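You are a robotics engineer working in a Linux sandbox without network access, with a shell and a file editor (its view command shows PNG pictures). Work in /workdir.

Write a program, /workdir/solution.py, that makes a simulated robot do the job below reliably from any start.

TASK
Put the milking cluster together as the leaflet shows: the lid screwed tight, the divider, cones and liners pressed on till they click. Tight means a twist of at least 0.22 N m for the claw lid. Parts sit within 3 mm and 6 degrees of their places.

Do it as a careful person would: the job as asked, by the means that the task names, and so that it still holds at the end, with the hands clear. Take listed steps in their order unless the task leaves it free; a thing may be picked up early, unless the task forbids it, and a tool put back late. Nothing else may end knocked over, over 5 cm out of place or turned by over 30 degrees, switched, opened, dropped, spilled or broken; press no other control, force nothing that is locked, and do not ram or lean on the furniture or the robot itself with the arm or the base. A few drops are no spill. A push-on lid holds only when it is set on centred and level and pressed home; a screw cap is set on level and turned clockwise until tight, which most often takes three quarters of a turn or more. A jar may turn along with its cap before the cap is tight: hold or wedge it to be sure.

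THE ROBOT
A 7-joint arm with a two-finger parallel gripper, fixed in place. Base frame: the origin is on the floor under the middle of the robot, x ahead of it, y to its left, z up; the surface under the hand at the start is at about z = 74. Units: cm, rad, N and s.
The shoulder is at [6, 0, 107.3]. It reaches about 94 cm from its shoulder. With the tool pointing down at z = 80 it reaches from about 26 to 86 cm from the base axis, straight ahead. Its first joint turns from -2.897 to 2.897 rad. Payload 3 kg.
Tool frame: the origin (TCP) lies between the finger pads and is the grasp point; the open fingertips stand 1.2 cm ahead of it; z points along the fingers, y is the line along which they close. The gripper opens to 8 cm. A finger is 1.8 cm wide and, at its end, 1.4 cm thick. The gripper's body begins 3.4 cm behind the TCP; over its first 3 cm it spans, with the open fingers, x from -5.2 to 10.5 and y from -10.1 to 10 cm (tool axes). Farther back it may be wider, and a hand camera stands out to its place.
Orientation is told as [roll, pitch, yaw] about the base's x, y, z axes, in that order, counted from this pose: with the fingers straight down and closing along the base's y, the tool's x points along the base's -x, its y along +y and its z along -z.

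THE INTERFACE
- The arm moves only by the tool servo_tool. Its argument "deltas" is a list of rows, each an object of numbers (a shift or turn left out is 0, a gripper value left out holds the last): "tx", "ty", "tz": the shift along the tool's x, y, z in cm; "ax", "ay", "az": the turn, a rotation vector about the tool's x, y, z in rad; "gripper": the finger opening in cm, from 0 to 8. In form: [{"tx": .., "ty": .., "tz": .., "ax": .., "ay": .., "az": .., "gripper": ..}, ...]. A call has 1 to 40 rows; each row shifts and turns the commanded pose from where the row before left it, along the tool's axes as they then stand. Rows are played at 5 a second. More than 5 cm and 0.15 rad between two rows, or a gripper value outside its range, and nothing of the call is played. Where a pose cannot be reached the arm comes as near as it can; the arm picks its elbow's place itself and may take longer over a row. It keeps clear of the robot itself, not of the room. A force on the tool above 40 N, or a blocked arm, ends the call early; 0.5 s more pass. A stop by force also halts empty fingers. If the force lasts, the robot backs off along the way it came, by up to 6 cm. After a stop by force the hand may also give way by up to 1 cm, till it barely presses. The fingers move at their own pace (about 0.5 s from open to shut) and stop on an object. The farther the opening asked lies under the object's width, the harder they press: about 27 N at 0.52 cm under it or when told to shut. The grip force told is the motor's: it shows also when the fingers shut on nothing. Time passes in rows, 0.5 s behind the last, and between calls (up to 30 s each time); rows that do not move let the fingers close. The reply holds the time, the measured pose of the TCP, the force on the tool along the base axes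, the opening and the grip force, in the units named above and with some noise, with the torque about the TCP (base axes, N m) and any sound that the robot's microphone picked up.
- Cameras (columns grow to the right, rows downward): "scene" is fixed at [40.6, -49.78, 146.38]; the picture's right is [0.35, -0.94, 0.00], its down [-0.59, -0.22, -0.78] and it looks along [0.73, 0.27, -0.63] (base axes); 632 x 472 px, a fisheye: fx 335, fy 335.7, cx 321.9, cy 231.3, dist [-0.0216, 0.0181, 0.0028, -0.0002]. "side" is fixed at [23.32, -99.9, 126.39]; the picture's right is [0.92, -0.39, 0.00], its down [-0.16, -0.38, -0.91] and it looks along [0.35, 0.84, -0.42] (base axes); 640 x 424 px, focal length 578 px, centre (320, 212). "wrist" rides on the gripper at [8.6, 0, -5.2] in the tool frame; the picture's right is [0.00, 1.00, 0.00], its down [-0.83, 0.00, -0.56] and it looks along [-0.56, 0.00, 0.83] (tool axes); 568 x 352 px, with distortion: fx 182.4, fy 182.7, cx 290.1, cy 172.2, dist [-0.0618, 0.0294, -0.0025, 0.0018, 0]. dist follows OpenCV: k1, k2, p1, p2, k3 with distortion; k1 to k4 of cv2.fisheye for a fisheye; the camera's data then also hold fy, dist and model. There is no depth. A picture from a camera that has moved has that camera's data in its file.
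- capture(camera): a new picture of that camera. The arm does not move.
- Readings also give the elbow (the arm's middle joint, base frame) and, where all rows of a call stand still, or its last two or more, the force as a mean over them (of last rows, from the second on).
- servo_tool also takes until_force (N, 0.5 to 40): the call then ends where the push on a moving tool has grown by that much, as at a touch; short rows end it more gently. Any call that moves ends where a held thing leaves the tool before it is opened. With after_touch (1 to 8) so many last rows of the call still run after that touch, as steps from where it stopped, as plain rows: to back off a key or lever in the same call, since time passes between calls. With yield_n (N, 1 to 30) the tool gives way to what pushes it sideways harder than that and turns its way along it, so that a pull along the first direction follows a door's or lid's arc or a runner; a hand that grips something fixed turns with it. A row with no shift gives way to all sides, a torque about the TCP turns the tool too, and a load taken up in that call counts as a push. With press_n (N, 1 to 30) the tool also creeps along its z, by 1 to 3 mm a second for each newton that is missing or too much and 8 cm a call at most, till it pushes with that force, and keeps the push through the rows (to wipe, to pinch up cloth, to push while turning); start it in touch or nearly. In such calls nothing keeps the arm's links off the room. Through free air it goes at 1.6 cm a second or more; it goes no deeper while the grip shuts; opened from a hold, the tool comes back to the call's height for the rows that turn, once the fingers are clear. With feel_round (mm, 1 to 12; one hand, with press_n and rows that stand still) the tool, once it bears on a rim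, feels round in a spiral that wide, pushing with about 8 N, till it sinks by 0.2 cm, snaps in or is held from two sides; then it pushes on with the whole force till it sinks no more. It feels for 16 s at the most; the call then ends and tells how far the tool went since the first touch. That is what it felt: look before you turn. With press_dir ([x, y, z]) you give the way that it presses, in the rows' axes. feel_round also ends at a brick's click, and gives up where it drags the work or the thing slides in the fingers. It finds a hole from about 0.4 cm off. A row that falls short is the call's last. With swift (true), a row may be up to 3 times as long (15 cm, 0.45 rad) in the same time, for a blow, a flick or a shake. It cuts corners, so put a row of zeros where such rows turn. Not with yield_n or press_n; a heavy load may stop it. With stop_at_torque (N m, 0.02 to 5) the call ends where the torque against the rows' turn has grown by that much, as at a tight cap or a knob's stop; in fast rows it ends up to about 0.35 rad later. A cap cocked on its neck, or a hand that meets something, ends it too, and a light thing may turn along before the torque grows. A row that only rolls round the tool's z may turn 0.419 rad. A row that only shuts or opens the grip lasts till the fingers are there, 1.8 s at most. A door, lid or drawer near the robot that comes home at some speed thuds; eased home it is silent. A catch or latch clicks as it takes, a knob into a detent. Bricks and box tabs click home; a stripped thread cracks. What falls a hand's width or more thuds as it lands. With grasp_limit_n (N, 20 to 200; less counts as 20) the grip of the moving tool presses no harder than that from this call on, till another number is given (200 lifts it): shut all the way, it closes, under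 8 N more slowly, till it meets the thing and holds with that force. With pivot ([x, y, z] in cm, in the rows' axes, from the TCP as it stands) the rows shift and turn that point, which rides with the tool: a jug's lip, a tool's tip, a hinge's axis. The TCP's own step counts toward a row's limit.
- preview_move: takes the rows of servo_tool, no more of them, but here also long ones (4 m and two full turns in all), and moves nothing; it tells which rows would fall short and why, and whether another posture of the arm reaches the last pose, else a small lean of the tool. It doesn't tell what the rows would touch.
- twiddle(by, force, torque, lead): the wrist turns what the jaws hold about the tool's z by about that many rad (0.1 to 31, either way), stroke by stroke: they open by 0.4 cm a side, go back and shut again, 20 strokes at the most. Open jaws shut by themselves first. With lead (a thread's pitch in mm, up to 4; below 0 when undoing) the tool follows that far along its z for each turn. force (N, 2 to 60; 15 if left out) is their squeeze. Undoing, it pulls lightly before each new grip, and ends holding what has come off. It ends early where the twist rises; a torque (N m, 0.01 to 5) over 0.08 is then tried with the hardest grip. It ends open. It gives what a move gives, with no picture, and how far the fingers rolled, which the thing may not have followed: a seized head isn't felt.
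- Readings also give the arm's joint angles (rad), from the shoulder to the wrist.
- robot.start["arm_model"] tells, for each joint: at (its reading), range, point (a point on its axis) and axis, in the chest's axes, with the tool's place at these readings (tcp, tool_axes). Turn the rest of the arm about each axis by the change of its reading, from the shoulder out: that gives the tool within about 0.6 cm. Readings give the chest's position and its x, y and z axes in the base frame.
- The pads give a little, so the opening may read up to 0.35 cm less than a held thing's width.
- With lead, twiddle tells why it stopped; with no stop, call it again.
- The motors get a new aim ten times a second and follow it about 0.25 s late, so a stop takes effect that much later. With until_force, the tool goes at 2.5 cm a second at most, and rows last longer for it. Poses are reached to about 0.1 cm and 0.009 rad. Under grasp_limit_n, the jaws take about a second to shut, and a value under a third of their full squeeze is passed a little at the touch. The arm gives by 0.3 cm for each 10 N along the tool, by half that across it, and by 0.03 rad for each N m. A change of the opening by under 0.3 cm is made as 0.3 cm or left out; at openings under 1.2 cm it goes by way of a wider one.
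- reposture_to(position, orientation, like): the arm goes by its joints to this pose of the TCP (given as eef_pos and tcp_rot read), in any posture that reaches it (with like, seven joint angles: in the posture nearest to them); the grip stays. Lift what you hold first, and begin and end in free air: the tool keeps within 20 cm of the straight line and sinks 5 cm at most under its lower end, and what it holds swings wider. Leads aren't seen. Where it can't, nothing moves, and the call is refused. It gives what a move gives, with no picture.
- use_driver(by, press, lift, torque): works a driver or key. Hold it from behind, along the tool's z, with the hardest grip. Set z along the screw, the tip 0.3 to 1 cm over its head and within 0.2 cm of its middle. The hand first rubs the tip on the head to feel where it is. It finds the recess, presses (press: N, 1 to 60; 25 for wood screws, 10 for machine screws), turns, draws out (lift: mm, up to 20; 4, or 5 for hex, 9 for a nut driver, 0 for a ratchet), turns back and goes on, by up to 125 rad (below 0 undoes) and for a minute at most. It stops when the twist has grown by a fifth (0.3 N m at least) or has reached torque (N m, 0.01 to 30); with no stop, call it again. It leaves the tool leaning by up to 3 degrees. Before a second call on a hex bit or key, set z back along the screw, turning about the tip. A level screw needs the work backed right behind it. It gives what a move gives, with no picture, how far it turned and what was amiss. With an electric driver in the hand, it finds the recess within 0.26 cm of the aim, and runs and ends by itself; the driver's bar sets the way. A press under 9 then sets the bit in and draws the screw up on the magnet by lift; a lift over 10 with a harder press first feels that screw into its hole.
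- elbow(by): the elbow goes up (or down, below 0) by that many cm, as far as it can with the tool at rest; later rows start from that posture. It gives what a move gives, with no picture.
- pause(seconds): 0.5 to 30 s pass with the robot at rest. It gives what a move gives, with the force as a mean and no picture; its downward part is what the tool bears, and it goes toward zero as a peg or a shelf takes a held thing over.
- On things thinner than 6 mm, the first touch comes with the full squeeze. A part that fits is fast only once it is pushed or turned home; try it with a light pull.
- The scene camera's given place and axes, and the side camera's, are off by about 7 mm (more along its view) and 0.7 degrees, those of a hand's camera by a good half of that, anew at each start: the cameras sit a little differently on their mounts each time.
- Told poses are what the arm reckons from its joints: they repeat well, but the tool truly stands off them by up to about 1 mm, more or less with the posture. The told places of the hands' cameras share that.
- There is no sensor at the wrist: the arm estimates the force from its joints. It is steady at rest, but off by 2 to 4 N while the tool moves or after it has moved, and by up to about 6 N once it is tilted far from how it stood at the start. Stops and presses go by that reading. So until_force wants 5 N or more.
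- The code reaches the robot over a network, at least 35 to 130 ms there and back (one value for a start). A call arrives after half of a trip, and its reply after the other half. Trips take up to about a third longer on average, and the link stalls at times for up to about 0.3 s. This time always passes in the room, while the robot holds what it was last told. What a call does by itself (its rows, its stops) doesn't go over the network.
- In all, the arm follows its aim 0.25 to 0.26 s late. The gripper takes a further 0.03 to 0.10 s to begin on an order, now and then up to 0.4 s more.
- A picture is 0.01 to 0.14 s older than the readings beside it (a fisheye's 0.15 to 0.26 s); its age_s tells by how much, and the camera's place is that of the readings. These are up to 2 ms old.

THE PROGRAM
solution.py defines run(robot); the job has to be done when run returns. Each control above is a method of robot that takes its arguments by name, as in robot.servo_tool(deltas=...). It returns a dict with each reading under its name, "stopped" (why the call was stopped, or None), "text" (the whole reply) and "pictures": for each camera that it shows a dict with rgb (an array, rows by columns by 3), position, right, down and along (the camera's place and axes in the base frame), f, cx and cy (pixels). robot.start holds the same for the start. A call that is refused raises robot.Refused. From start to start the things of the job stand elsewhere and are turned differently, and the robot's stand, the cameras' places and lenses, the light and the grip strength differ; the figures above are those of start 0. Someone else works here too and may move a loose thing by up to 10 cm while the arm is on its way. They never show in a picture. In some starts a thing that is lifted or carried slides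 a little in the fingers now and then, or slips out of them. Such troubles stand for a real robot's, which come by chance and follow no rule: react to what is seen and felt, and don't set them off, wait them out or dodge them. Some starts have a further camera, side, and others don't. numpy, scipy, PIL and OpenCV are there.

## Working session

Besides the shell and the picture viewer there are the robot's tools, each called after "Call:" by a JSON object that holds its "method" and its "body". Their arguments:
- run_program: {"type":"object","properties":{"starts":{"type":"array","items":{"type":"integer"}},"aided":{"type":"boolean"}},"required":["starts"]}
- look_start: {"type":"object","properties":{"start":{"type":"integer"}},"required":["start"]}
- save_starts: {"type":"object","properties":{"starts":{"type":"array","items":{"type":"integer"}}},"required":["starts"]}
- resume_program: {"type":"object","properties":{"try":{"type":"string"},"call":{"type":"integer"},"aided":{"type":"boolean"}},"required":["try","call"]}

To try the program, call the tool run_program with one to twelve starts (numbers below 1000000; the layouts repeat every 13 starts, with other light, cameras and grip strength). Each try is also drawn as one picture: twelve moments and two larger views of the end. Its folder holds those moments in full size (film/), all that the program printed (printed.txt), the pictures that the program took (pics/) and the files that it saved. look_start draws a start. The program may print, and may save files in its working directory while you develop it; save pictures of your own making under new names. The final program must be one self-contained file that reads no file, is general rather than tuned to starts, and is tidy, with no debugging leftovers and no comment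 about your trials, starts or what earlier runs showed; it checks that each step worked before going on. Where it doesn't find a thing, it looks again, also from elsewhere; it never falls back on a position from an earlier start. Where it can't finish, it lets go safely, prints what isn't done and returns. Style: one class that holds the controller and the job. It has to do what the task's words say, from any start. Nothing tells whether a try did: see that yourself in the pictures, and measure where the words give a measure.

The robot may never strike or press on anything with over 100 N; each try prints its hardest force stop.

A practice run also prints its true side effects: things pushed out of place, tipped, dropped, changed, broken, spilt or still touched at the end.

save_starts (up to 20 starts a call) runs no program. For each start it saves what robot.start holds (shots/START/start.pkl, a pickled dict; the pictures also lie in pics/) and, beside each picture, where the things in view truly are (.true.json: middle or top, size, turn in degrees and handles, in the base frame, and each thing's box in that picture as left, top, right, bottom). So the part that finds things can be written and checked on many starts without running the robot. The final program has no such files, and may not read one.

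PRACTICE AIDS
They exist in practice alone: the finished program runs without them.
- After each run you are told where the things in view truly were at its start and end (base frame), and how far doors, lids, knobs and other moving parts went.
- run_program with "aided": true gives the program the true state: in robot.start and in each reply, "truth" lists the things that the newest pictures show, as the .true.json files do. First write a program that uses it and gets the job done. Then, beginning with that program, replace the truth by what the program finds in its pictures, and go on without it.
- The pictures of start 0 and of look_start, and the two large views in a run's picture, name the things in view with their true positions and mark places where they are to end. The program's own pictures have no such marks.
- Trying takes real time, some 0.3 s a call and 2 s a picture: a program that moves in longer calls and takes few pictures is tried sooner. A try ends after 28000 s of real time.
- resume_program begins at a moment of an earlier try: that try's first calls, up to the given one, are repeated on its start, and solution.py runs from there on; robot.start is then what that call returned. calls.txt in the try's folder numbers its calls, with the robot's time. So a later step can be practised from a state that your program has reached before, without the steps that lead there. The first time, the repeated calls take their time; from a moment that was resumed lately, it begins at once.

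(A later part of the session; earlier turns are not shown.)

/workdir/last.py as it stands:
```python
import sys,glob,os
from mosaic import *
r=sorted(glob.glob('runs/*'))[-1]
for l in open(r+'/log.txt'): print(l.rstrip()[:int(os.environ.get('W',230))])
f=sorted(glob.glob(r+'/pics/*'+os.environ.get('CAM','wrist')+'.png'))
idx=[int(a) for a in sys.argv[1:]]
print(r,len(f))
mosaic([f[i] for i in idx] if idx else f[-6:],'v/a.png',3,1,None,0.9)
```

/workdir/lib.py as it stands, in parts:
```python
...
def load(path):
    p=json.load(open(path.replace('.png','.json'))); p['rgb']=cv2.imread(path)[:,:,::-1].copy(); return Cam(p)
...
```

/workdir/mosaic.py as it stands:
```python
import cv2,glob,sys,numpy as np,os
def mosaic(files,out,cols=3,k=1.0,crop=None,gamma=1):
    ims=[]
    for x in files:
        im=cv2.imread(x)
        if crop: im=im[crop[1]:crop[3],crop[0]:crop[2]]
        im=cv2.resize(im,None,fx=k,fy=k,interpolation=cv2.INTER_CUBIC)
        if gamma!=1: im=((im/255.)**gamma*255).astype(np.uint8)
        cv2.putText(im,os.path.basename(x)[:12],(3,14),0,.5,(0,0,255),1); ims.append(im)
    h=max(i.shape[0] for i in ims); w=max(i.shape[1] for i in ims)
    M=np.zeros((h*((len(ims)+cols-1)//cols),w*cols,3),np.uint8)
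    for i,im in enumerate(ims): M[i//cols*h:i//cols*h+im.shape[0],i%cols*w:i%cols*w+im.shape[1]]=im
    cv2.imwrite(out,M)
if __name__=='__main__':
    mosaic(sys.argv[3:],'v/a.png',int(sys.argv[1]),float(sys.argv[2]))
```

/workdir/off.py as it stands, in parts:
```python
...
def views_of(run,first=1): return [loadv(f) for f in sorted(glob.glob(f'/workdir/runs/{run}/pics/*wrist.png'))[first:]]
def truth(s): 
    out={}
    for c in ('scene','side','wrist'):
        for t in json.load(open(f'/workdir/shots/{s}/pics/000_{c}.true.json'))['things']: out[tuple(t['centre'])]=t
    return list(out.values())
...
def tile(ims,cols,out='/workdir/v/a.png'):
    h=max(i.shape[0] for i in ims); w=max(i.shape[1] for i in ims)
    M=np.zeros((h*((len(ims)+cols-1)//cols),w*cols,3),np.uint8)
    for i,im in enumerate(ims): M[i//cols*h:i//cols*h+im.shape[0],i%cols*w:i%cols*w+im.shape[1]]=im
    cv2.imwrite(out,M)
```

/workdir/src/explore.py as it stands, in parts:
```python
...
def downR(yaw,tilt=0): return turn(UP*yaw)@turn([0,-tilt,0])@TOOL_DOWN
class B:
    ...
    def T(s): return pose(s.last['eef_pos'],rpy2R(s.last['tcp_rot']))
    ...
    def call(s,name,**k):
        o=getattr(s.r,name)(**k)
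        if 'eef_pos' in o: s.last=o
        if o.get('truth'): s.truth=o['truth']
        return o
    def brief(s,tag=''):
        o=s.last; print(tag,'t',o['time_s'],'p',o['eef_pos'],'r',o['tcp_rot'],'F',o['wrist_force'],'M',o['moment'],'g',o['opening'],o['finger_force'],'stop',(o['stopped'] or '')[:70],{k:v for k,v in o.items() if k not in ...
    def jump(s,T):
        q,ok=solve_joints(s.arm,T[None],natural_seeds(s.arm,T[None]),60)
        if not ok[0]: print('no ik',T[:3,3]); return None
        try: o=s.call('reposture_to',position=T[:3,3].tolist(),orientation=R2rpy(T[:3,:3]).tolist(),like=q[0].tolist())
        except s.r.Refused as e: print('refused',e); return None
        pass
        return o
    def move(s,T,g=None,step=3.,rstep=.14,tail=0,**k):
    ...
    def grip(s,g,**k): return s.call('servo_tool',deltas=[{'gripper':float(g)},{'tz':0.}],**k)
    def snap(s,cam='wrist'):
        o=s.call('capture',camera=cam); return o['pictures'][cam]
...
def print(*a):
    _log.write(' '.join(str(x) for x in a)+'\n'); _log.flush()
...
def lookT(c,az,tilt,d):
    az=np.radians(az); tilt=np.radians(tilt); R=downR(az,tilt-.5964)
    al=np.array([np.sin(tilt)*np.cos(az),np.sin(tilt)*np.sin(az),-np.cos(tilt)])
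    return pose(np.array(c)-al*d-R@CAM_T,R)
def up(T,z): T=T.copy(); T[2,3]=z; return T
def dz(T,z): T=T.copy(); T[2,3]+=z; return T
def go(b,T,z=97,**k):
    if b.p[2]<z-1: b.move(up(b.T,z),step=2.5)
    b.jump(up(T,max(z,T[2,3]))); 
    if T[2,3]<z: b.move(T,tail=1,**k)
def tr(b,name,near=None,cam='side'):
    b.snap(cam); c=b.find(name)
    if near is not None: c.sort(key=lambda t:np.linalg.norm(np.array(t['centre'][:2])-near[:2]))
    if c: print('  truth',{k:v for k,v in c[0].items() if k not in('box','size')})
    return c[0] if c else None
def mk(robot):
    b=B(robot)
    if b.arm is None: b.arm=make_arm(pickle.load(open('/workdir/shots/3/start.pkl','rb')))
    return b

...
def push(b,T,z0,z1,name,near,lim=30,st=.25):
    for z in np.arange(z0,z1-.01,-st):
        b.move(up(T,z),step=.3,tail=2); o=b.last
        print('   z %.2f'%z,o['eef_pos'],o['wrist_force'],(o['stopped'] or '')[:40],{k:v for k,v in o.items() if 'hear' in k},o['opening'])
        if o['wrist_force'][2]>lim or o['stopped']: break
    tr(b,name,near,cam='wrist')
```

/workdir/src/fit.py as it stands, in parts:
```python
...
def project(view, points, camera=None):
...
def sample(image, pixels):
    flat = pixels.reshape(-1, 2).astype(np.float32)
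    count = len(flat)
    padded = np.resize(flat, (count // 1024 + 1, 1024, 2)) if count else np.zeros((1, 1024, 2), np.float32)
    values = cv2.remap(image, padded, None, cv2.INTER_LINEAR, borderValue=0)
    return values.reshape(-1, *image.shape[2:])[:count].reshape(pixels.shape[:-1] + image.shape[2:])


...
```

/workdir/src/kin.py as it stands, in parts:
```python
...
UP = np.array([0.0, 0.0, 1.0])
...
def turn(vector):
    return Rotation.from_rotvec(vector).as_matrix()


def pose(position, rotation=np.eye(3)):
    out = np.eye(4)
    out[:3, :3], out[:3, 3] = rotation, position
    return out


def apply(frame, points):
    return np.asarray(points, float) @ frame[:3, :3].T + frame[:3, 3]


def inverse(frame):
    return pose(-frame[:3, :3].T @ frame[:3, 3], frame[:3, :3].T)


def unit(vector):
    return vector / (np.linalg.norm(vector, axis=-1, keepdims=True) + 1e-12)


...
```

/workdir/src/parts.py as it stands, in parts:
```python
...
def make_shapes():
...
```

```bash
cd /workdir; python3 last.py -13 -11 -10 -7 -6 -5 -4 -3 -1
```

```text
shell t 199.2 p [54.13, -11.57, 84.26] r [-0.003, 0.004, -0.872] F [0.8, -0.7, 1.6] M [0.04, -0.05, -0.01] g 4.28 31.0 stop  {'mean force': [0.64, -0.63, 1.66], 'stops so far': '1, the hardest at 43 N'}
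  truth {'name': 'teat cup shell', 'centre': [54.3, -11.0, 79.9], 'yaw': 165.0, 'tilt': 0, 'foot_top_z': [74.0, 85.8]}
over t 206.5 p [60.59, 8.38, 93.49] r [0.0, 0.002, 0.959] F [0.8, 0.5, -0.4] M [0.06, 0.06, 0.2] g 4.28 31.2 stop  {'stops so far': '1, the hardest at 43 N'}
  truth {'name': 'teat cup shell', 'centre': [60.0, 8.3, 89.1], 'yaw': -90.0, 'tilt': 0, 'foot_top_z': [83.2, 95.0]}
   z 92.80 [60.69, 8.49, 92.75] [1.4, 0.5, 0.2]  {} 4.28
   z 92.40 [60.66, 8.47, 92.47] [0.6, 0.1, 1.2]  {} 4.28
   z 92.00 [60.65, 8.33, 91.98] [-0.1, 0.4, 0.8]  {} 4.28
   z 91.60 [60.6, 8.39, 91.62] [0.5, 1.3, -0.1]  {} 4.28
   z 91.20 [60.67, 8.45, 91.17] [0.1, -0.1, -0.6]  {} 4.28
   z 90.80 [60.6, 8.41, 90.79] [-0.8, 1.1, -0.1]  {} 4.28
   z 90.40 [60.62, 8.44, 90.78] [-1.7, 1.1, 7.0]  {} 4.28
   z 90.00 [60.71, 8.47, 90.77] [-9.8, 0.8, 23.6]  {} 4.28
  truth {'name': 'teat cup shell', 'centre': [60.1, 8.4, 86.4], 'yaw': -90.0, 'tilt': 0, 'foot_top_z': [80.5, 92.3]}
  truth {'name': 'teat cup shell', 'centre': [60.0, 8.4, 86.4], 'yaw': -90.0, 'tilt': 0, 'foot_top_z': [80.5, 92.3]}
0.981098577604821 [[ 0.19 -0.48  0.85 60.85]
 [ 0.11  0.88  0.47 21.2 ]
 [-0.98  0.    0.22 74.91]
 [ 0.    0.    0.    1.  ]]
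no ik [74.91 28.94 88.31]
at liner t 234.7 p [68.34, 26.22, 81.16] r [-0.173, -0.503, -1.984] F [0.0, -0.6, 1.6] M [0.32, 0.07, 0.0] g 7.97 0.1 stop  {'out of reach, approached as far as the arm can': 'row 1 (row 1: joint 2, 7 at its end (1 is at the shoul
grip t 236.3 p [68.34, 26.22, 81.16] r [-0.173, -0.503, -1.984] F [0.0, -0.5, 1.5] M [0.31, 0.08, -0.01] g 0.0 24.5 stop  {'mean force': [-0.02, -0.56, 1.54], 'stops so far': '1, the hardest at 43 N'}
  truth {'name': 'teat cup liner', 'centre': [64.9, 23.4, 76.1], 'yaw': 167.0, 'tilt': 77, 'foot_top_z': [71.9, 80.3]}
lift t 237.1 p [68.34, 26.22, 81.16] r [-0.173, -0.503, -1.984] F [0.0, -0.6, 1.5] M [0.32, 0.08, 0.0] g 0.0 24.3 stop  {'out of reach, approached as far as the arm can': 'row 1 (row 1: joint 2, 7 at its end (1 is at the shoulder)
  truth {'name': 'teat cup liner', 'centre': [64.9, 23.4, 76.1], 'yaw': 167.0, 'tilt': 77, 'foot_top_z': [71.9, 80.3]}
[[  0.73  -0.     0.68  60.64]
 [ -0.    -1.    -0.     8.42]
 [  0.68  -0.    -0.73 101.85]
 [  0.     0.     0.     1.  ]]
over t 247.2 p [60.63, 8.44, 101.81] r [0.0, 0.751, 3.14] F [0.2, -0.2, 0.5] M [0.32, -0.04, 0.05] g 0.0 24.3 stop  {'stops so far': '1, the hardest at 43 N'}
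  truth {'name': 'teat cup liner', 'centre': [64.9, 23.4, 76.1], 'yaw': 167.0, 'tilt': 77, 'foot_top_z': [71.9, 80.3]}
   z 95.85 [60.6, 8.39, 95.89] [1.0, -1.6, 2.5]  {} 0.0
   z 95.45 [60.67, 8.44, 95.39] [1.1, -0.8, 1.5]  {} 0.0
   z 95.05 [60.57, 8.38, 95.06] [0.4, -1.3, 1.4]  {} 0.0
   z 94.65 [60.66, 8.42, 94.67] [1.1, -1.2, 1.2]  {} 0.0
   z 94.25 [60.65, 8.41, 94.23] [1.3, -1.4, 2.2]  {} 0.0
   z 93.85 [60.64, 8.43, 93.87] [0.7, -1.1, 1.9]  {} 0.0
   z 93.45 [60.67, 8.44, 93.48] [1.1, 0.0, 1.6]  {} 0.0
   z 93.05 [60.62, 8.43, 93.04] [0.3, -0.3, 1.7]  {} 0.0
   z 92.65 [60.62, 8.44, 92.7] [0.6, 0.1, 3.1]  {} 0.0
  truth {'name': 'teat cup liner', 'centre': [64.9, 23.4, 76.1], 'yaw': 167.0, 'tilt': 77, 'foot_top_z': [71.9, 80.3]}
  truth {'name': 'teat cup liner', 'centre': [64.9, 23.4, 76.1], 'yaw': 167.0, 'tilt': 77, 'foot_top_z': [71.9, 80.3]}
  truth {'name': 'teat cup liner', 'centre': [64.9, 23.4, 76.1], 'yaw': 167.0, 'tilt': 77, 'foot_top_z': [71.9, 80.3]}
runs/013_start3 15
```

View /workdir/v/a.png

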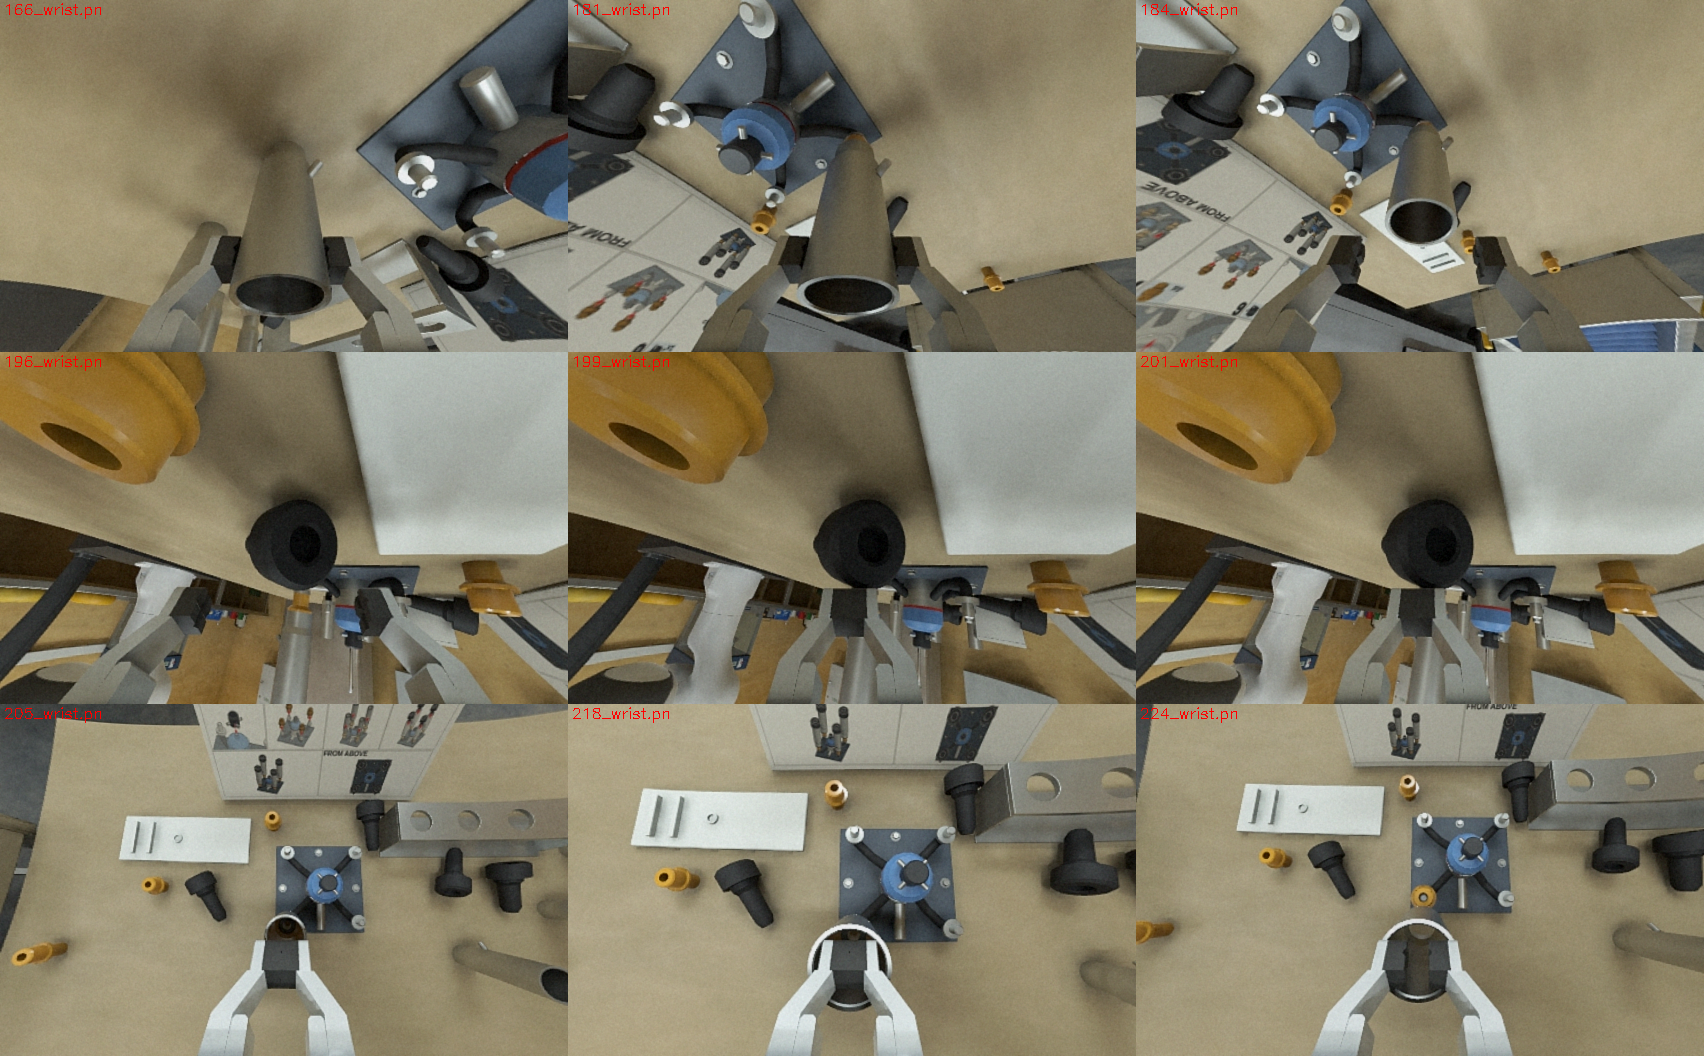

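```bash
cd /workdir
grep -n "" runs/013_start3/calls.txt | sed -n 148,156p | cut -c1-60; cat > e.py <<'E'
def run(robot):
    b=mk(robot); C=np.array([67.04,2.02,74]); S=C+[-6.4,6.4,0]
    L=pose([60.85,21.2,74.91],turn(UP*np.arctan2(.47,.85))@turn([0,np.radians(77),0])); h=np.arctan2(.47,.85)
    H=apply(L,[0,0,8.35]); T=pose(H,downR(h)); b.grip(8); go(b,T,z=99); b.move(T,tail=1); b.brief('at'); b.snap(); b.grip(0); b.brief('grip'); tr(b,'liner',H,cam='wrist')
    G=inverse(L)@T
    L2=pose([56,30,74.91+.1],turn(UP*(h+np.pi))@turn([0,np.radians(77),0])); T=L2@G; go(b,T,z=99); b.brief('lay'); tr(b,'liner',T[:3,3],cam='wrist'); b.grip(8); b.move(dz(T,8)); tr(b,'liner',T[:3,3],cam='wrist')
    L=dz(L2,-.1); h+=np.pi; H=apply(L,[0,0,8.35])
    R=turn(UP*h)@turn([0,.7,0])@downR(0); T=pose(H,R); print(R)
    b.jump(pose(H-R[:,2]*10,R)); b.move(T,tail=1); b.move(T,tail=1); b.brief('at liner'); b.snap(); b.snap('side'); b.grip(0); b.brief('grip'); tr(b,'liner',H,cam='wrist')
    G=inverse(L)@T
    b.move(dz(T,10)); b.brief('lift'); tr(b,'liner',H,cam='wrist'); b.move(up(b.T,103));
    P=pose(S+[0,0,19.5],turn(UP*0)); T=P@G; print(T); b.jump(T); b.move(T,tail=1); b.brief('over'); tr(b,'liner',S,cam='wrist'); b.snap('side')
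    b.move(dz(T,-6),step=1); push(b,T,T[2,3]-6,T[2,3]-9.3,'liner',S,lim=28,st=.4); b.snap('side')
    b.grip(8); tr(b,'liner',S,cam='wrist'); b.move(dz(b.T,6)); tr(b,'liner',S,cam='wrist')
E
cat src/kin.py src/shapes.py src/fit.py src/parts.py src/explore.py e.py > solution.py
```

```text
148:148 216.2 s servo_tool
149:149 217.8 s servo_tool
150:150 217.8 s capture
151:151 219.5 s servo_tool
152:152 220.4 s servo_tool
153:153 220.5 s capture
154:154 221.2 s servo_tool
155:155 223.6 s reposture_to
156:156 224.6 s pause
```

Call:
{"method": "resume_program", "body": {"try": "013_start3", "call": 153, "aided": true}}

```text
start 3: the program ran to its end; ended at 282 s after 42 calls; force stops 1, the hardest at 47 N; side effects: none; picture: runs/014_start3/film.png
truly, at the start (base frame, cm): valve ball middle [53.3, 46.2, 75.0], turned -71.0 degrees; claw seal middle [77.7, 39.3, 75.8], turned -92.0 degrees; teat cup shell middle [75.5, -49.7, 79.9], turned 105.0 degrees; teat cup shell middle [54.3, -11.0, 79.9], turned 165.0 degrees; teat cup shell middle [54.3, -26.1, 79.9], turned 85.0 degrees; teat cup shell middle [62.6, -44.2, 79.9], turned -3.0 degrees; claw lid middle [79.1, 20.1, 76.8], turned 15.0 degrees; air divider middle [81.4, 4.2, 75.1], turned 51.0 degrees; amber sight cone middle [60.5, 25.0, 76.1], turned -52.0 degrees; teat cup liner middle [64.7, 23.7, 76.1], turned 153.0 degrees; amber sight cone middle [54.9, 53.5, 76.1], turned 117.0 degrees; teat cup liner middle [79.4, -8.7, 76.1], turned -153.0 degrees; amber sight cone middle [80.4, 11.4, 76.1], turned 79.0 degrees; teat cup liner middle [70.2, -24.6, 76.3], turned -19.0 degrees; amber sight cone middle [67.3, 34.5, 76.1], turned -91.0 degrees; teat cup liner middle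 [66.8, -34.9, 76.1], turned -169.0 degrees
truly, at the end (base frame, cm): claw seal middle [67.1, 2.0, 78.7], turned -86.0 degrees; teat cup shell middle [75.5, -49.7, 79.9], turned 105.0 degrees; teat cup shell middle [60.0, 8.4, 86.4], turned -89.0 degrees; teat cup shell middle [54.3, -26.1, 79.9], turned 85.0 degrees; teat cup shell middle [62.6, -44.2, 79.9], turned -3.0 degrees; claw lid middle [67.0, 2.0, 80.9], turned -178.0 degrees; air divider middle [67.0, 2.0, 83.0], turned -1.0 degrees; amber sight cone middle [60.6, 8.4, 80.2], turned -47.0 degrees; teat cup liner middle [70.0, 33.4, 76.1], turned -2.0 degrees; amber sight cone middle [54.9, 53.5, 76.1], turned 117.0 degrees; teat cup liner middle [79.4, -8.7, 76.1], turned -153.0 degrees; amber sight cone middle [80.4, 11.4, 76.1], turned 79.0 degrees; teat cup liner middle [70.2, -24.6, 76.3], turned -19.0 degrees; amber sight cone middle [67.1, 34.5, 76.1], turned -90.0 degrees; teat cup liner middle [66.8, -34.9, 76.1], turned -169.0 degrees; white parts board middle [77.5, 30.3, 74.8], turned -92.0 degrees
```

```bash
cd /workdir; python3 last.py -10 -9 -8 -7 -6 -5 -4 -3 -1; python3 -c "
from mosaic import *
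import glob
r=sorted(glob.glob('runs/*'))[-1]
f=sorted(glob.glob(r+'/pics/*side.png'))[-3:]
mosaic(f,'v/b.png',3,1,None,0.9)
a=cv2.imread('v/a.png'); b=cv2.imread('v/b.png'); b=cv2.resize(b,(a.shape[1],b.shape[0]*a.shape[1]//b.shape[1])); cv2.imwrite('v/a.png',np.vstack([a,b]))
"
```

```text
at t 229.2 p [67.93, 25.17, 76.71] r [0.003, 0.002, 0.504] F [-0.5, -0.6, 0.8] M [0.27, -0.12, 0.13] g 7.97 0.0 stop  {'stops so far': '1, the hardest at 43 N'}
grip t 231.2 p [67.94, 25.1, 76.77] r [0.003, 0.002, 0.504] F [0.3, -0.3, 1.2] M [0.33, -0.04, 0.05] g 3.6 28.6 stop  {'mean force': [-0.49, -0.5, 1.94], 'stops so far': '1, the hardest at 43 N'}
  truth {'name': 'teat cup liner', 'centre': [64.8, 23.3, 76.1], 'yaw': 167.0, 'tilt': 77, 'foot_top_z': [71.9, 80.3]}
lay t 240.7 p [48.84, 26.12, 76.94] r [-0.005, 0.001, -2.632] F [0.4, -0.9, 1.5] M [0.44, 0.16, -0.05] g 3.6 28.9 stop  {'stops so far': '1, the hardest at 43 N'}
  truth {'name': 'teat cup liner', 'centre': [52.0, 27.9, 76.3], 'yaw': -14.0, 'tilt': 77, 'foot_top_z': [72.1, 80.5]}
  truth {'name': 'teat cup liner', 'centre': [52.0, 27.9, 76.1], 'yaw': -12.0, 'tilt': 77, 'foot_top_z': [71.9, 80.3]}
[[ 0.67  0.48  0.56]
 [ 0.37 -0.88  0.31]
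 [ 0.64  0.   -0.76]]
no ik [43.24 22.95 84.44]
at liner t 248.0 p [48.85, 26.06, 76.75] r [-0.002, 0.705, -2.632] F [1.3, 0.7, 1.3] M [0.0, 0.17, -0.02] g 7.94 0.0 stop  {'stops so far': '1, the hardest at 43 N'}
grip t 249.8 p [48.92, 26.05, 76.81] r [-0.004, 0.704, -2.632] F [1.2, -1.3, 1.7] M [0.3, 0.18, -0.09] g 3.6 28.0 stop  {'mean force': [1.25, -0.11, 2.19], 'stops so far': '1, the hardest at 43 N'}
  truth {'name': 'teat cup liner', 'centre': [52.4, 27.9, 76.1], 'yaw': -13.0, 'tilt': 77, 'foot_top_z': [71.9, 80.3]}
lift t 251.2 p [48.8, 26.11, 86.73] r [0.007, 0.7, -2.635] F [0.7, 0.5, -0.6] M [-0.04, 0.0, 0.03] g 3.6 27.5 stop  {'stops so far': '1, the hardest at 43 N'}
  truth {'name': 'teat cup liner', 'centre': [52.3, 28.0, 86.0], 'yaw': -12.0, 'tilt': 77, 'foot_top_z': [81.8, 90.2]}
[[ -0.8    0.     0.6   60.64]
 [ -0.     1.    -0.     8.42]
 [ -0.6   -0.    -0.8  101.85]
 [  0.     0.     0.     1.  ]]
refused it found no way there; nothing moved
over t 256.7 p [54.67, 17.42, 102.25] r [0.534, 0.042, -1.335] F [-0.1, -0.6, 0.3] M [0.39, 0.04, 0.12] g 3.6 27.8 stop  {'out of reach, approached as far as the arm can': 'row 11 (row 11: joint 7 at its end (1 is at the shoulder)
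  truth {'name': 'teat cup liner', 'centre': [55.6, 20.2, 99.7], 'yaw': 113.0, 'tilt': 48, 'foot_top_z': [93.7, 105.7]}
   z 95.85 [55.39, 16.63, 100.01] [0.1, -0.8, 1.2]  {} 3.6
   z 95.45 [55.39, 16.63, 100.01] [0.0, -0.7, 1.2]  {} 3.6
   z 95.05 [57.1, 14.88, 98.18] [0.7, -0.5, 0.8]  {} 3.6
   z 94.65 [57.34, 14.53, 98.22] [0.5, 0.3, 0.2]  {} 3.6
   z 94.25 [59.34, 10.28, 95.37] [-7.8, 19.3, 26.8]  {} 3.69
   z 93.85 [59.46, 10.36, 95.56] [0.5, 3.3, 5.1] stopped in row 3: the force on the tool  {} 3.63
  truth {'name': 'teat cup liner', 'centre': [59.4, 10.8, 91.6], 'yaw': 162.0, 'tilt': 7, 'foot_top_z': [86.4, 96.8]}
  truth {'name': 'teat cup liner', 'centre': [79.4, -8.7, 76.1], 'yaw': -153.0, 'tilt': 77, 'foot_top_z': [72.2, 80.1]}
  truth {'name': 'teat cup liner', 'centre': [79.4, -8.7, 76.1], 'yaw': -153.0, 'tilt': 77, 'foot_top_z': [72.2, 80.1]}
runs/014_start3 12
```

View /workdir/v/a.png

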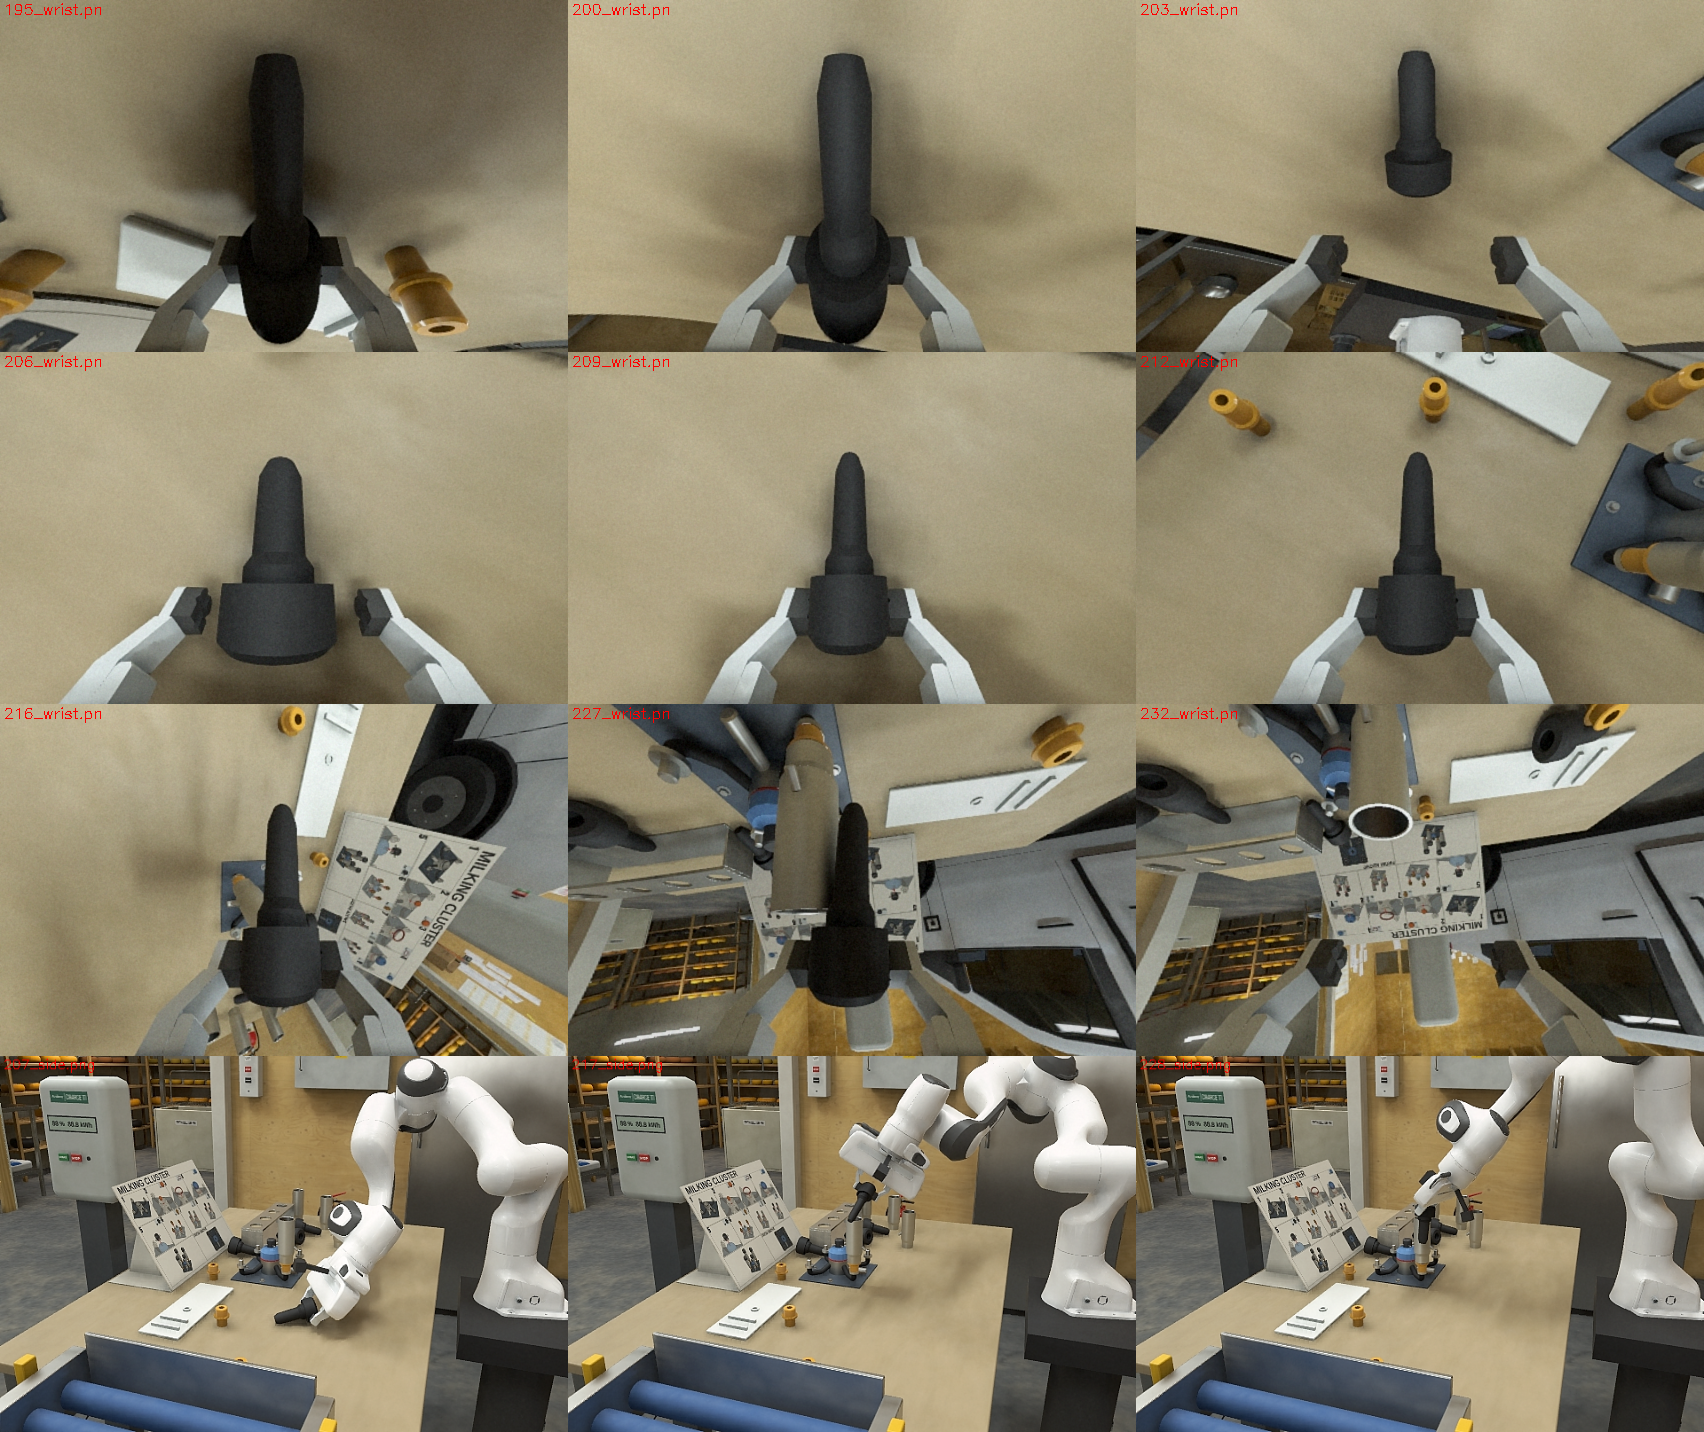

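```bash
cd /workdir
python3 - <<'E'
exec(open('off.py').read())
st=pickle.load(open('shots/3/start.pkl','rb')); m=st['arm_model']
for k,v in m.items(): print(k,v)
print(st.keys())
E
cut -c1-50 runs/014_start3/calls.txt | sed -n 168,182p
```

```text
at [0.22567, -0.3625, -0.80215, 2.52095, -0.32987, 0.90495, -0.3358]
range [[-2.86234, 2.86234], [-1.72788, 1.72788], [-2.86234, 2.86234], [0.10472, 3.03687], [-2.86234, 2.86234], [-0.57596, 3.12414], [-3.64774, 2.07694]]
point [[6.0, 0.0, 0.0], [6.0, 0.0, 0.0], [-4.92, -2.51, 29.55], [1.63, -7.09, 31.58], [33.84, -21.11, 14.02], [33.84, -21.11, 14.02], [42.16, -24.0, 3.32]]
axis [[0.0, 0.0, 1.0], [-0.2238, 0.9746, 0.0], [-0.3456, -0.0794, 0.935], [0.4994, 0.828, 0.2549], [0.7432, -0.2582, -0.6173], [0.3282, 0.9446, 0.0001], [0.0006, -0.0001, -1.0]]
slides [False, False, False, False, False, False, False]
tcp [42.17, -24.0, -6.68]
tool_axes [[-1.0, -0.0014, -0.0006], [-0.0014, 1.0, -0.0001], [0.0006, -0.0001, -1.0]]
dict_keys(['stopped', 'text', 'time_s', 'eef_pos', 'tcp_rot', 'wrist_force', 'moment', 'opening', 'finger_force', 'joint angles', 'elbow', 'chest position', 'chest axes', 'pictures', 'arm_model'])
168 243.1 s capture
169 247.1 s servo_tool
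170 248.0 s servo_tool
171 248.1 s capture
172 248.1 s capture
173 249.8 s servo_tool
174 249.8 s capture
175 251.2 s servo_tool
176 251.3 s capture
177 253.8 s servo_tool
178 256.7 s servo_tool
179 256.8 s capture
180 256.8 s capture
181 258.4 s servo_tool
182 261.7 s servo_tool
```

```bash
cd /workdir; python3 - <<'E'
exec(open('off.py').read())
for s in range(13):
    T=truth(s); out=[]
    for t in T:
        c=t['centre']; r=np.hypot(c[0]-6,c[1]); n=t['name'].split()[-1]
        if r>79 and n!='seal': out.append(f"{n}({c[0]:.0f},{c[1]:.0f},{c[2]:.1f}) r{r:.1f} t{t['tilt']}")
    print(s,len(T),' | '.join(out))
E
python3 - <<'E'
exec(open('/workdir/off.py').read())
def ortho(V,z,k=4,box=(28,108,-72,66)):
    xs=np.arange(box[1],box[0],-1/k); ys=np.arange(box[3],box[2],-1/k)
    P=np.stack(np.broadcast_arrays(xs[:,None],ys[None],z),-1); best=np.zeros(P.shape[:2]); im=np.zeros(P.shape,np.float32)
    for v in V:
        px=project(v,P); f=sample(v.free,px)>.99; d=unit(v.camera[:3,3]-P); w=f*d[...,2]*((P-v.camera[:3,3])@v.camera[:3,2]>5)
        m=w>best; im[m]=sample(v.rgb,px)[m]; best=np.maximum(best,w)
    return im[:,:,::-1].astype(np.uint8)
ims=[]
for s in range(12):
    im=ortho(views_of(f'004_start{s}')[:10],75.5,4.4).copy(); cv2.putText(im,str(s),(5,25),0,.9,(0,0,255),2)
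    cv2.circle(im,(int(66*4.4),int(102*4.4)),int(80*4.4),(0,255,0),1); cv2.circle(im,(int(66*4.4),int(102*4.4)),int(88*4.4),(0,0,255),1); ims.append(im)
tile(ims,3)
E
```

```text
0 16 shell(88,-41,79.9) r91.9 t0 | liner(88,-33,76.2) r88.9 t79 | cone(88,24,76.1) r85.0 t0
1 16 lid(92,21,76.0) r88.6 t0 | liner(72,-55,76.1) r85.9 t77
2 16 ball(74,48,75.0) r83.0 t0 | liner(82,-35,76.3) r83.7 t81
3 16 shell(76,-50,79.9) r85.4 t0
4 16 liner(85,-36,76.3) r87.0 t81
5 16 liner(84,-46,76.1) r90.3 t77
6 16 ball(81,35,75.8) r82.9 t0 | liner(86,-36,76.1) r87.9 t77
7 16 ball(72,51,75.0) r83.7 t0 | liner(85,-38,76.1) r87.9 t77
8 16 liner(88,-25,76.1) r85.9 t77 | cone(66,64,76.1) r87.6 t0
9 16 shell(83,-36,79.9) r85.3 t0 | shell(73,-46,79.9) r81.6 t0 | divider(88,34,75.1) r88.7 t0
10 16 shell(82,-46,79.9) r89.0 t0 | cone(66,54,76.1) r80.7 t0
11 16 ball(84,38,75.0) r86.8 t0 | shell(72,-63,79.9) r90.8 t0
12 16 cone(85,30,76.1) r84.8 t0 | liner(86,-35,76.3) r87.5 t81 | liner(82,-49,76.1) r90.4 t77
```

View /workdir/v/a.png

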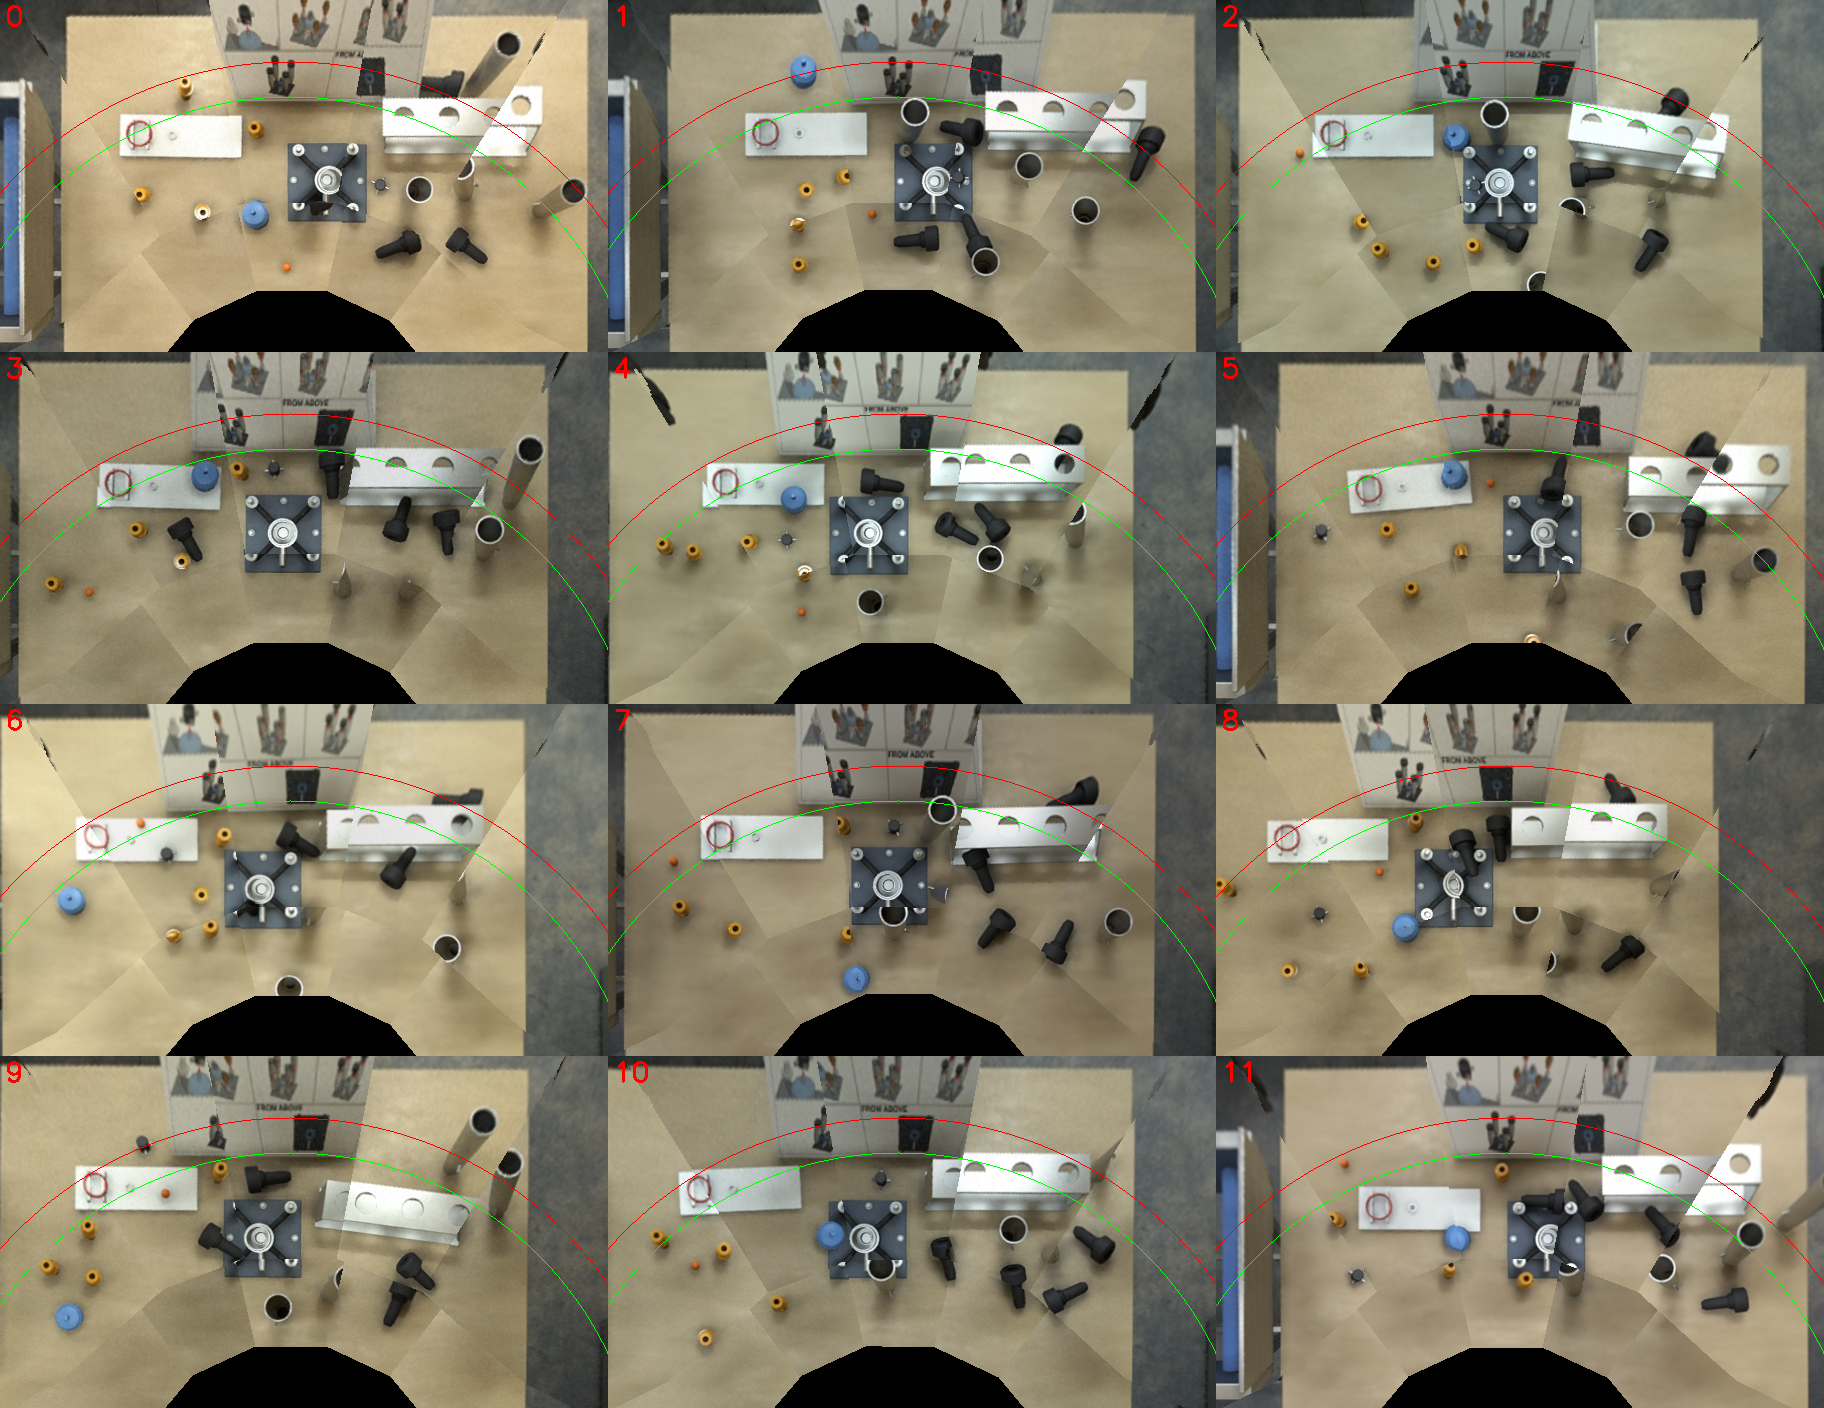

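```bash
cd /workdir
cat > geo.py <<'E'
exec(open('/workdir/off.py').read()); exec(open('/workdir/src/parts.py').read())
M3=np.r_[.49,-.23,.41,np.radians([-.13,-.11,-.18])]
def ray(v,uv):
    K=np.array([[v.focal[0],0,v.centre[0]],[0,v.focal[1],v.centre[1]],[0,0,1]]); n=cv2.undistortPointsIter(np.array(uv,float).reshape(1,1,2),K,v.lens,None,None,(3,40,1e-9)).ravel()
    return unit(v.camera[:3,:3]@[n[0],n[1],1])
def tri(*a):
    A=np.zeros((3,3)); b=np.zeros(3)
    for v,uv in a:
        r=ray(v,uv); M=np.eye(3)-np.outer(r,r); A+=M; b+=M@v.camera[:3,3]
    return np.linalg.solve(A,b)
def onz(v,uv,z): r=ray(v,uv); return v.camera[:3,3]+r*(z-v.camera[2,3])/r[2]
def ortho(v,z,k,box):
    xs=np.arange(box[1],box[0],-1/k); ys=np.arange(box[3],box[2],-1/k)
    P=np.stack(np.broadcast_arrays(xs[:,None],ys[None],z),-1); return sample(v.rgb,project(v,P))[:,:,::-1].astype(np.uint8).copy()
E
cat > e.py <<'E'
def run(robot):
    b=mk(robot)
    for c,az,t,d in (([78,-27,79],-20,35,24),([78,-27,79],-60,50,26),([78,-18,79],-70,65,24),([78,-27,79],60,30,26),([78,-36,79],0,55,26),([90,16,80],-60,65,26),([90,-14,80],50,60,28),([92,2,86],0,60,34),([77,30,75],20,25,22),([77,30,75],-70,40,22)):
        T=lookT(c,az,t,d); print(T[:3,3]); go(b,T,z=104); b.call('pause',seconds=.5); b.snap()
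    for yaw in (0,-45,-90,45,90,180):
        go(b,pose([48,62,92],downR(np.radians(yaw))),z=100); b.snap('side')
E
cat src/kin.py src/explore.py e.py > solution.py; python3 -c "
import json;print(json.load(open('shots/3/pics/000_side.json')))"
```

```text
{'position': [21.84, 128.28, 128.94], 'right': [-0.9514, -0.308, 0.0], 'down': [-0.1028, 0.3175, -0.9427], 'along': [0.2904, -0.8968, -0.3338], 'f': 582.5, 'cx': 320.0, 'cy': 212.0, 'age_s': 0.098}
```

Call:
{"method": "run_program", "body": {"starts": [3], "aided": true}}

```text
start 3: the program ran to its end; ended at 101 s after 71 calls; force stops 0; side effects: none; picture: runs/015_start3/film.png
truly, at the start (base frame, cm): valve ball middle [53.3, 46.2, 75.0], turned -71.0 degrees; claw seal middle [77.7, 39.3, 75.8], turned -92.0 degrees; teat cup shell middle [75.5, -49.7, 79.9], turned 105.0 degrees; teat cup shell middle [54.3, -11.0, 79.9], turned 165.0 degrees; teat cup shell middle [54.3, -26.1, 79.9], turned 85.0 degrees; teat cup shell middle [62.6, -44.2, 79.9], turned -3.0 degrees; claw lid middle [79.1, 20.1, 76.8], turned 15.0 degrees; air divider middle [81.4, 4.2, 75.1], turned 51.0 degrees; amber sight cone middle [60.5, 25.0, 76.1], turned -52.0 degrees; teat cup liner middle [64.7, 23.7, 76.1], turned 153.0 degrees; amber sight cone middle [54.9, 53.5, 76.1], turned 117.0 degrees; teat cup liner middle [79.4, -8.7, 76.1], turned -153.0 degrees; amber sight cone middle [80.4, 11.4, 76.1], turned 79.0 degrees; teat cup liner middle [70.2, -24.6, 76.3], turned -19.0 degrees; amber sight cone middle [67.3, 34.5, 76.1], turned -91.0 degrees; teat cup liner middle [66.8, -34.9, 76.1], turned -169.0 degrees
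truly, at the end (base frame, cm): valve ball middle [53.3, 46.2, 75.0], turned -71.0 degrees; claw seal middle [77.7, 39.3, 75.8], turned -92.0 degrees; teat cup shell middle [75.5, -49.7, 79.9], turned 105.0 degrees; teat cup shell middle [54.3, -11.0, 79.9], turned 165.0 degrees; teat cup shell middle [54.3, -26.1, 79.9], turned 85.0 degrees; teat cup shell middle [62.6, -44.2, 79.9], turned -3.0 degrees; claw lid middle [79.1, 20.1, 76.8], turned 15.0 degrees; air divider middle [81.4, 4.2, 75.1], turned 51.0 degrees; amber sight cone middle [60.5, 25.0, 76.1], turned -52.0 degrees; teat cup liner middle [64.7, 23.7, 76.1], turned 153.0 degrees; amber sight cone middle [54.9, 53.5, 76.1], turned 117.0 degrees; teat cup liner middle [79.4, -8.7, 76.1], turned -153.0 degrees; amber sight cone middle [80.4, 11.4, 76.1], turned 79.0 degrees; teat cup liner middle [70.2, -24.6, 76.3], turned -19.0 degrees; amber sight cone middle [67.3, 34.5, 76.1], turned -91.0 degrees; teat cup liner middle [66.8, -34.9, 76.1], turned -169.0 degrees
```

```bash
cd /workdir; python3 last.py 1 2 3 4 5 6 7 8 9 10
```

```text
[ 73.22 -25.26  93.58]
[ 72.89 -18.14  93.06]
[74.   -7.   89.08]
[ 75.6  -31.16  95.7 ]
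[ 66.59 -36.    92.11]
[83.24 27.7  90.93]
no ik [ 83.24  27.7  104.  ]
[ 80.85 -24.91  93.07]
[ 72.56   2.   102.07]
[75.46 29.44 88.43]
no ik [ 75.46  29.44 104.  ]
[75.27 34.75 87.55]
no ik [ 48.  62. 100.]
runs/015_start3 11
```

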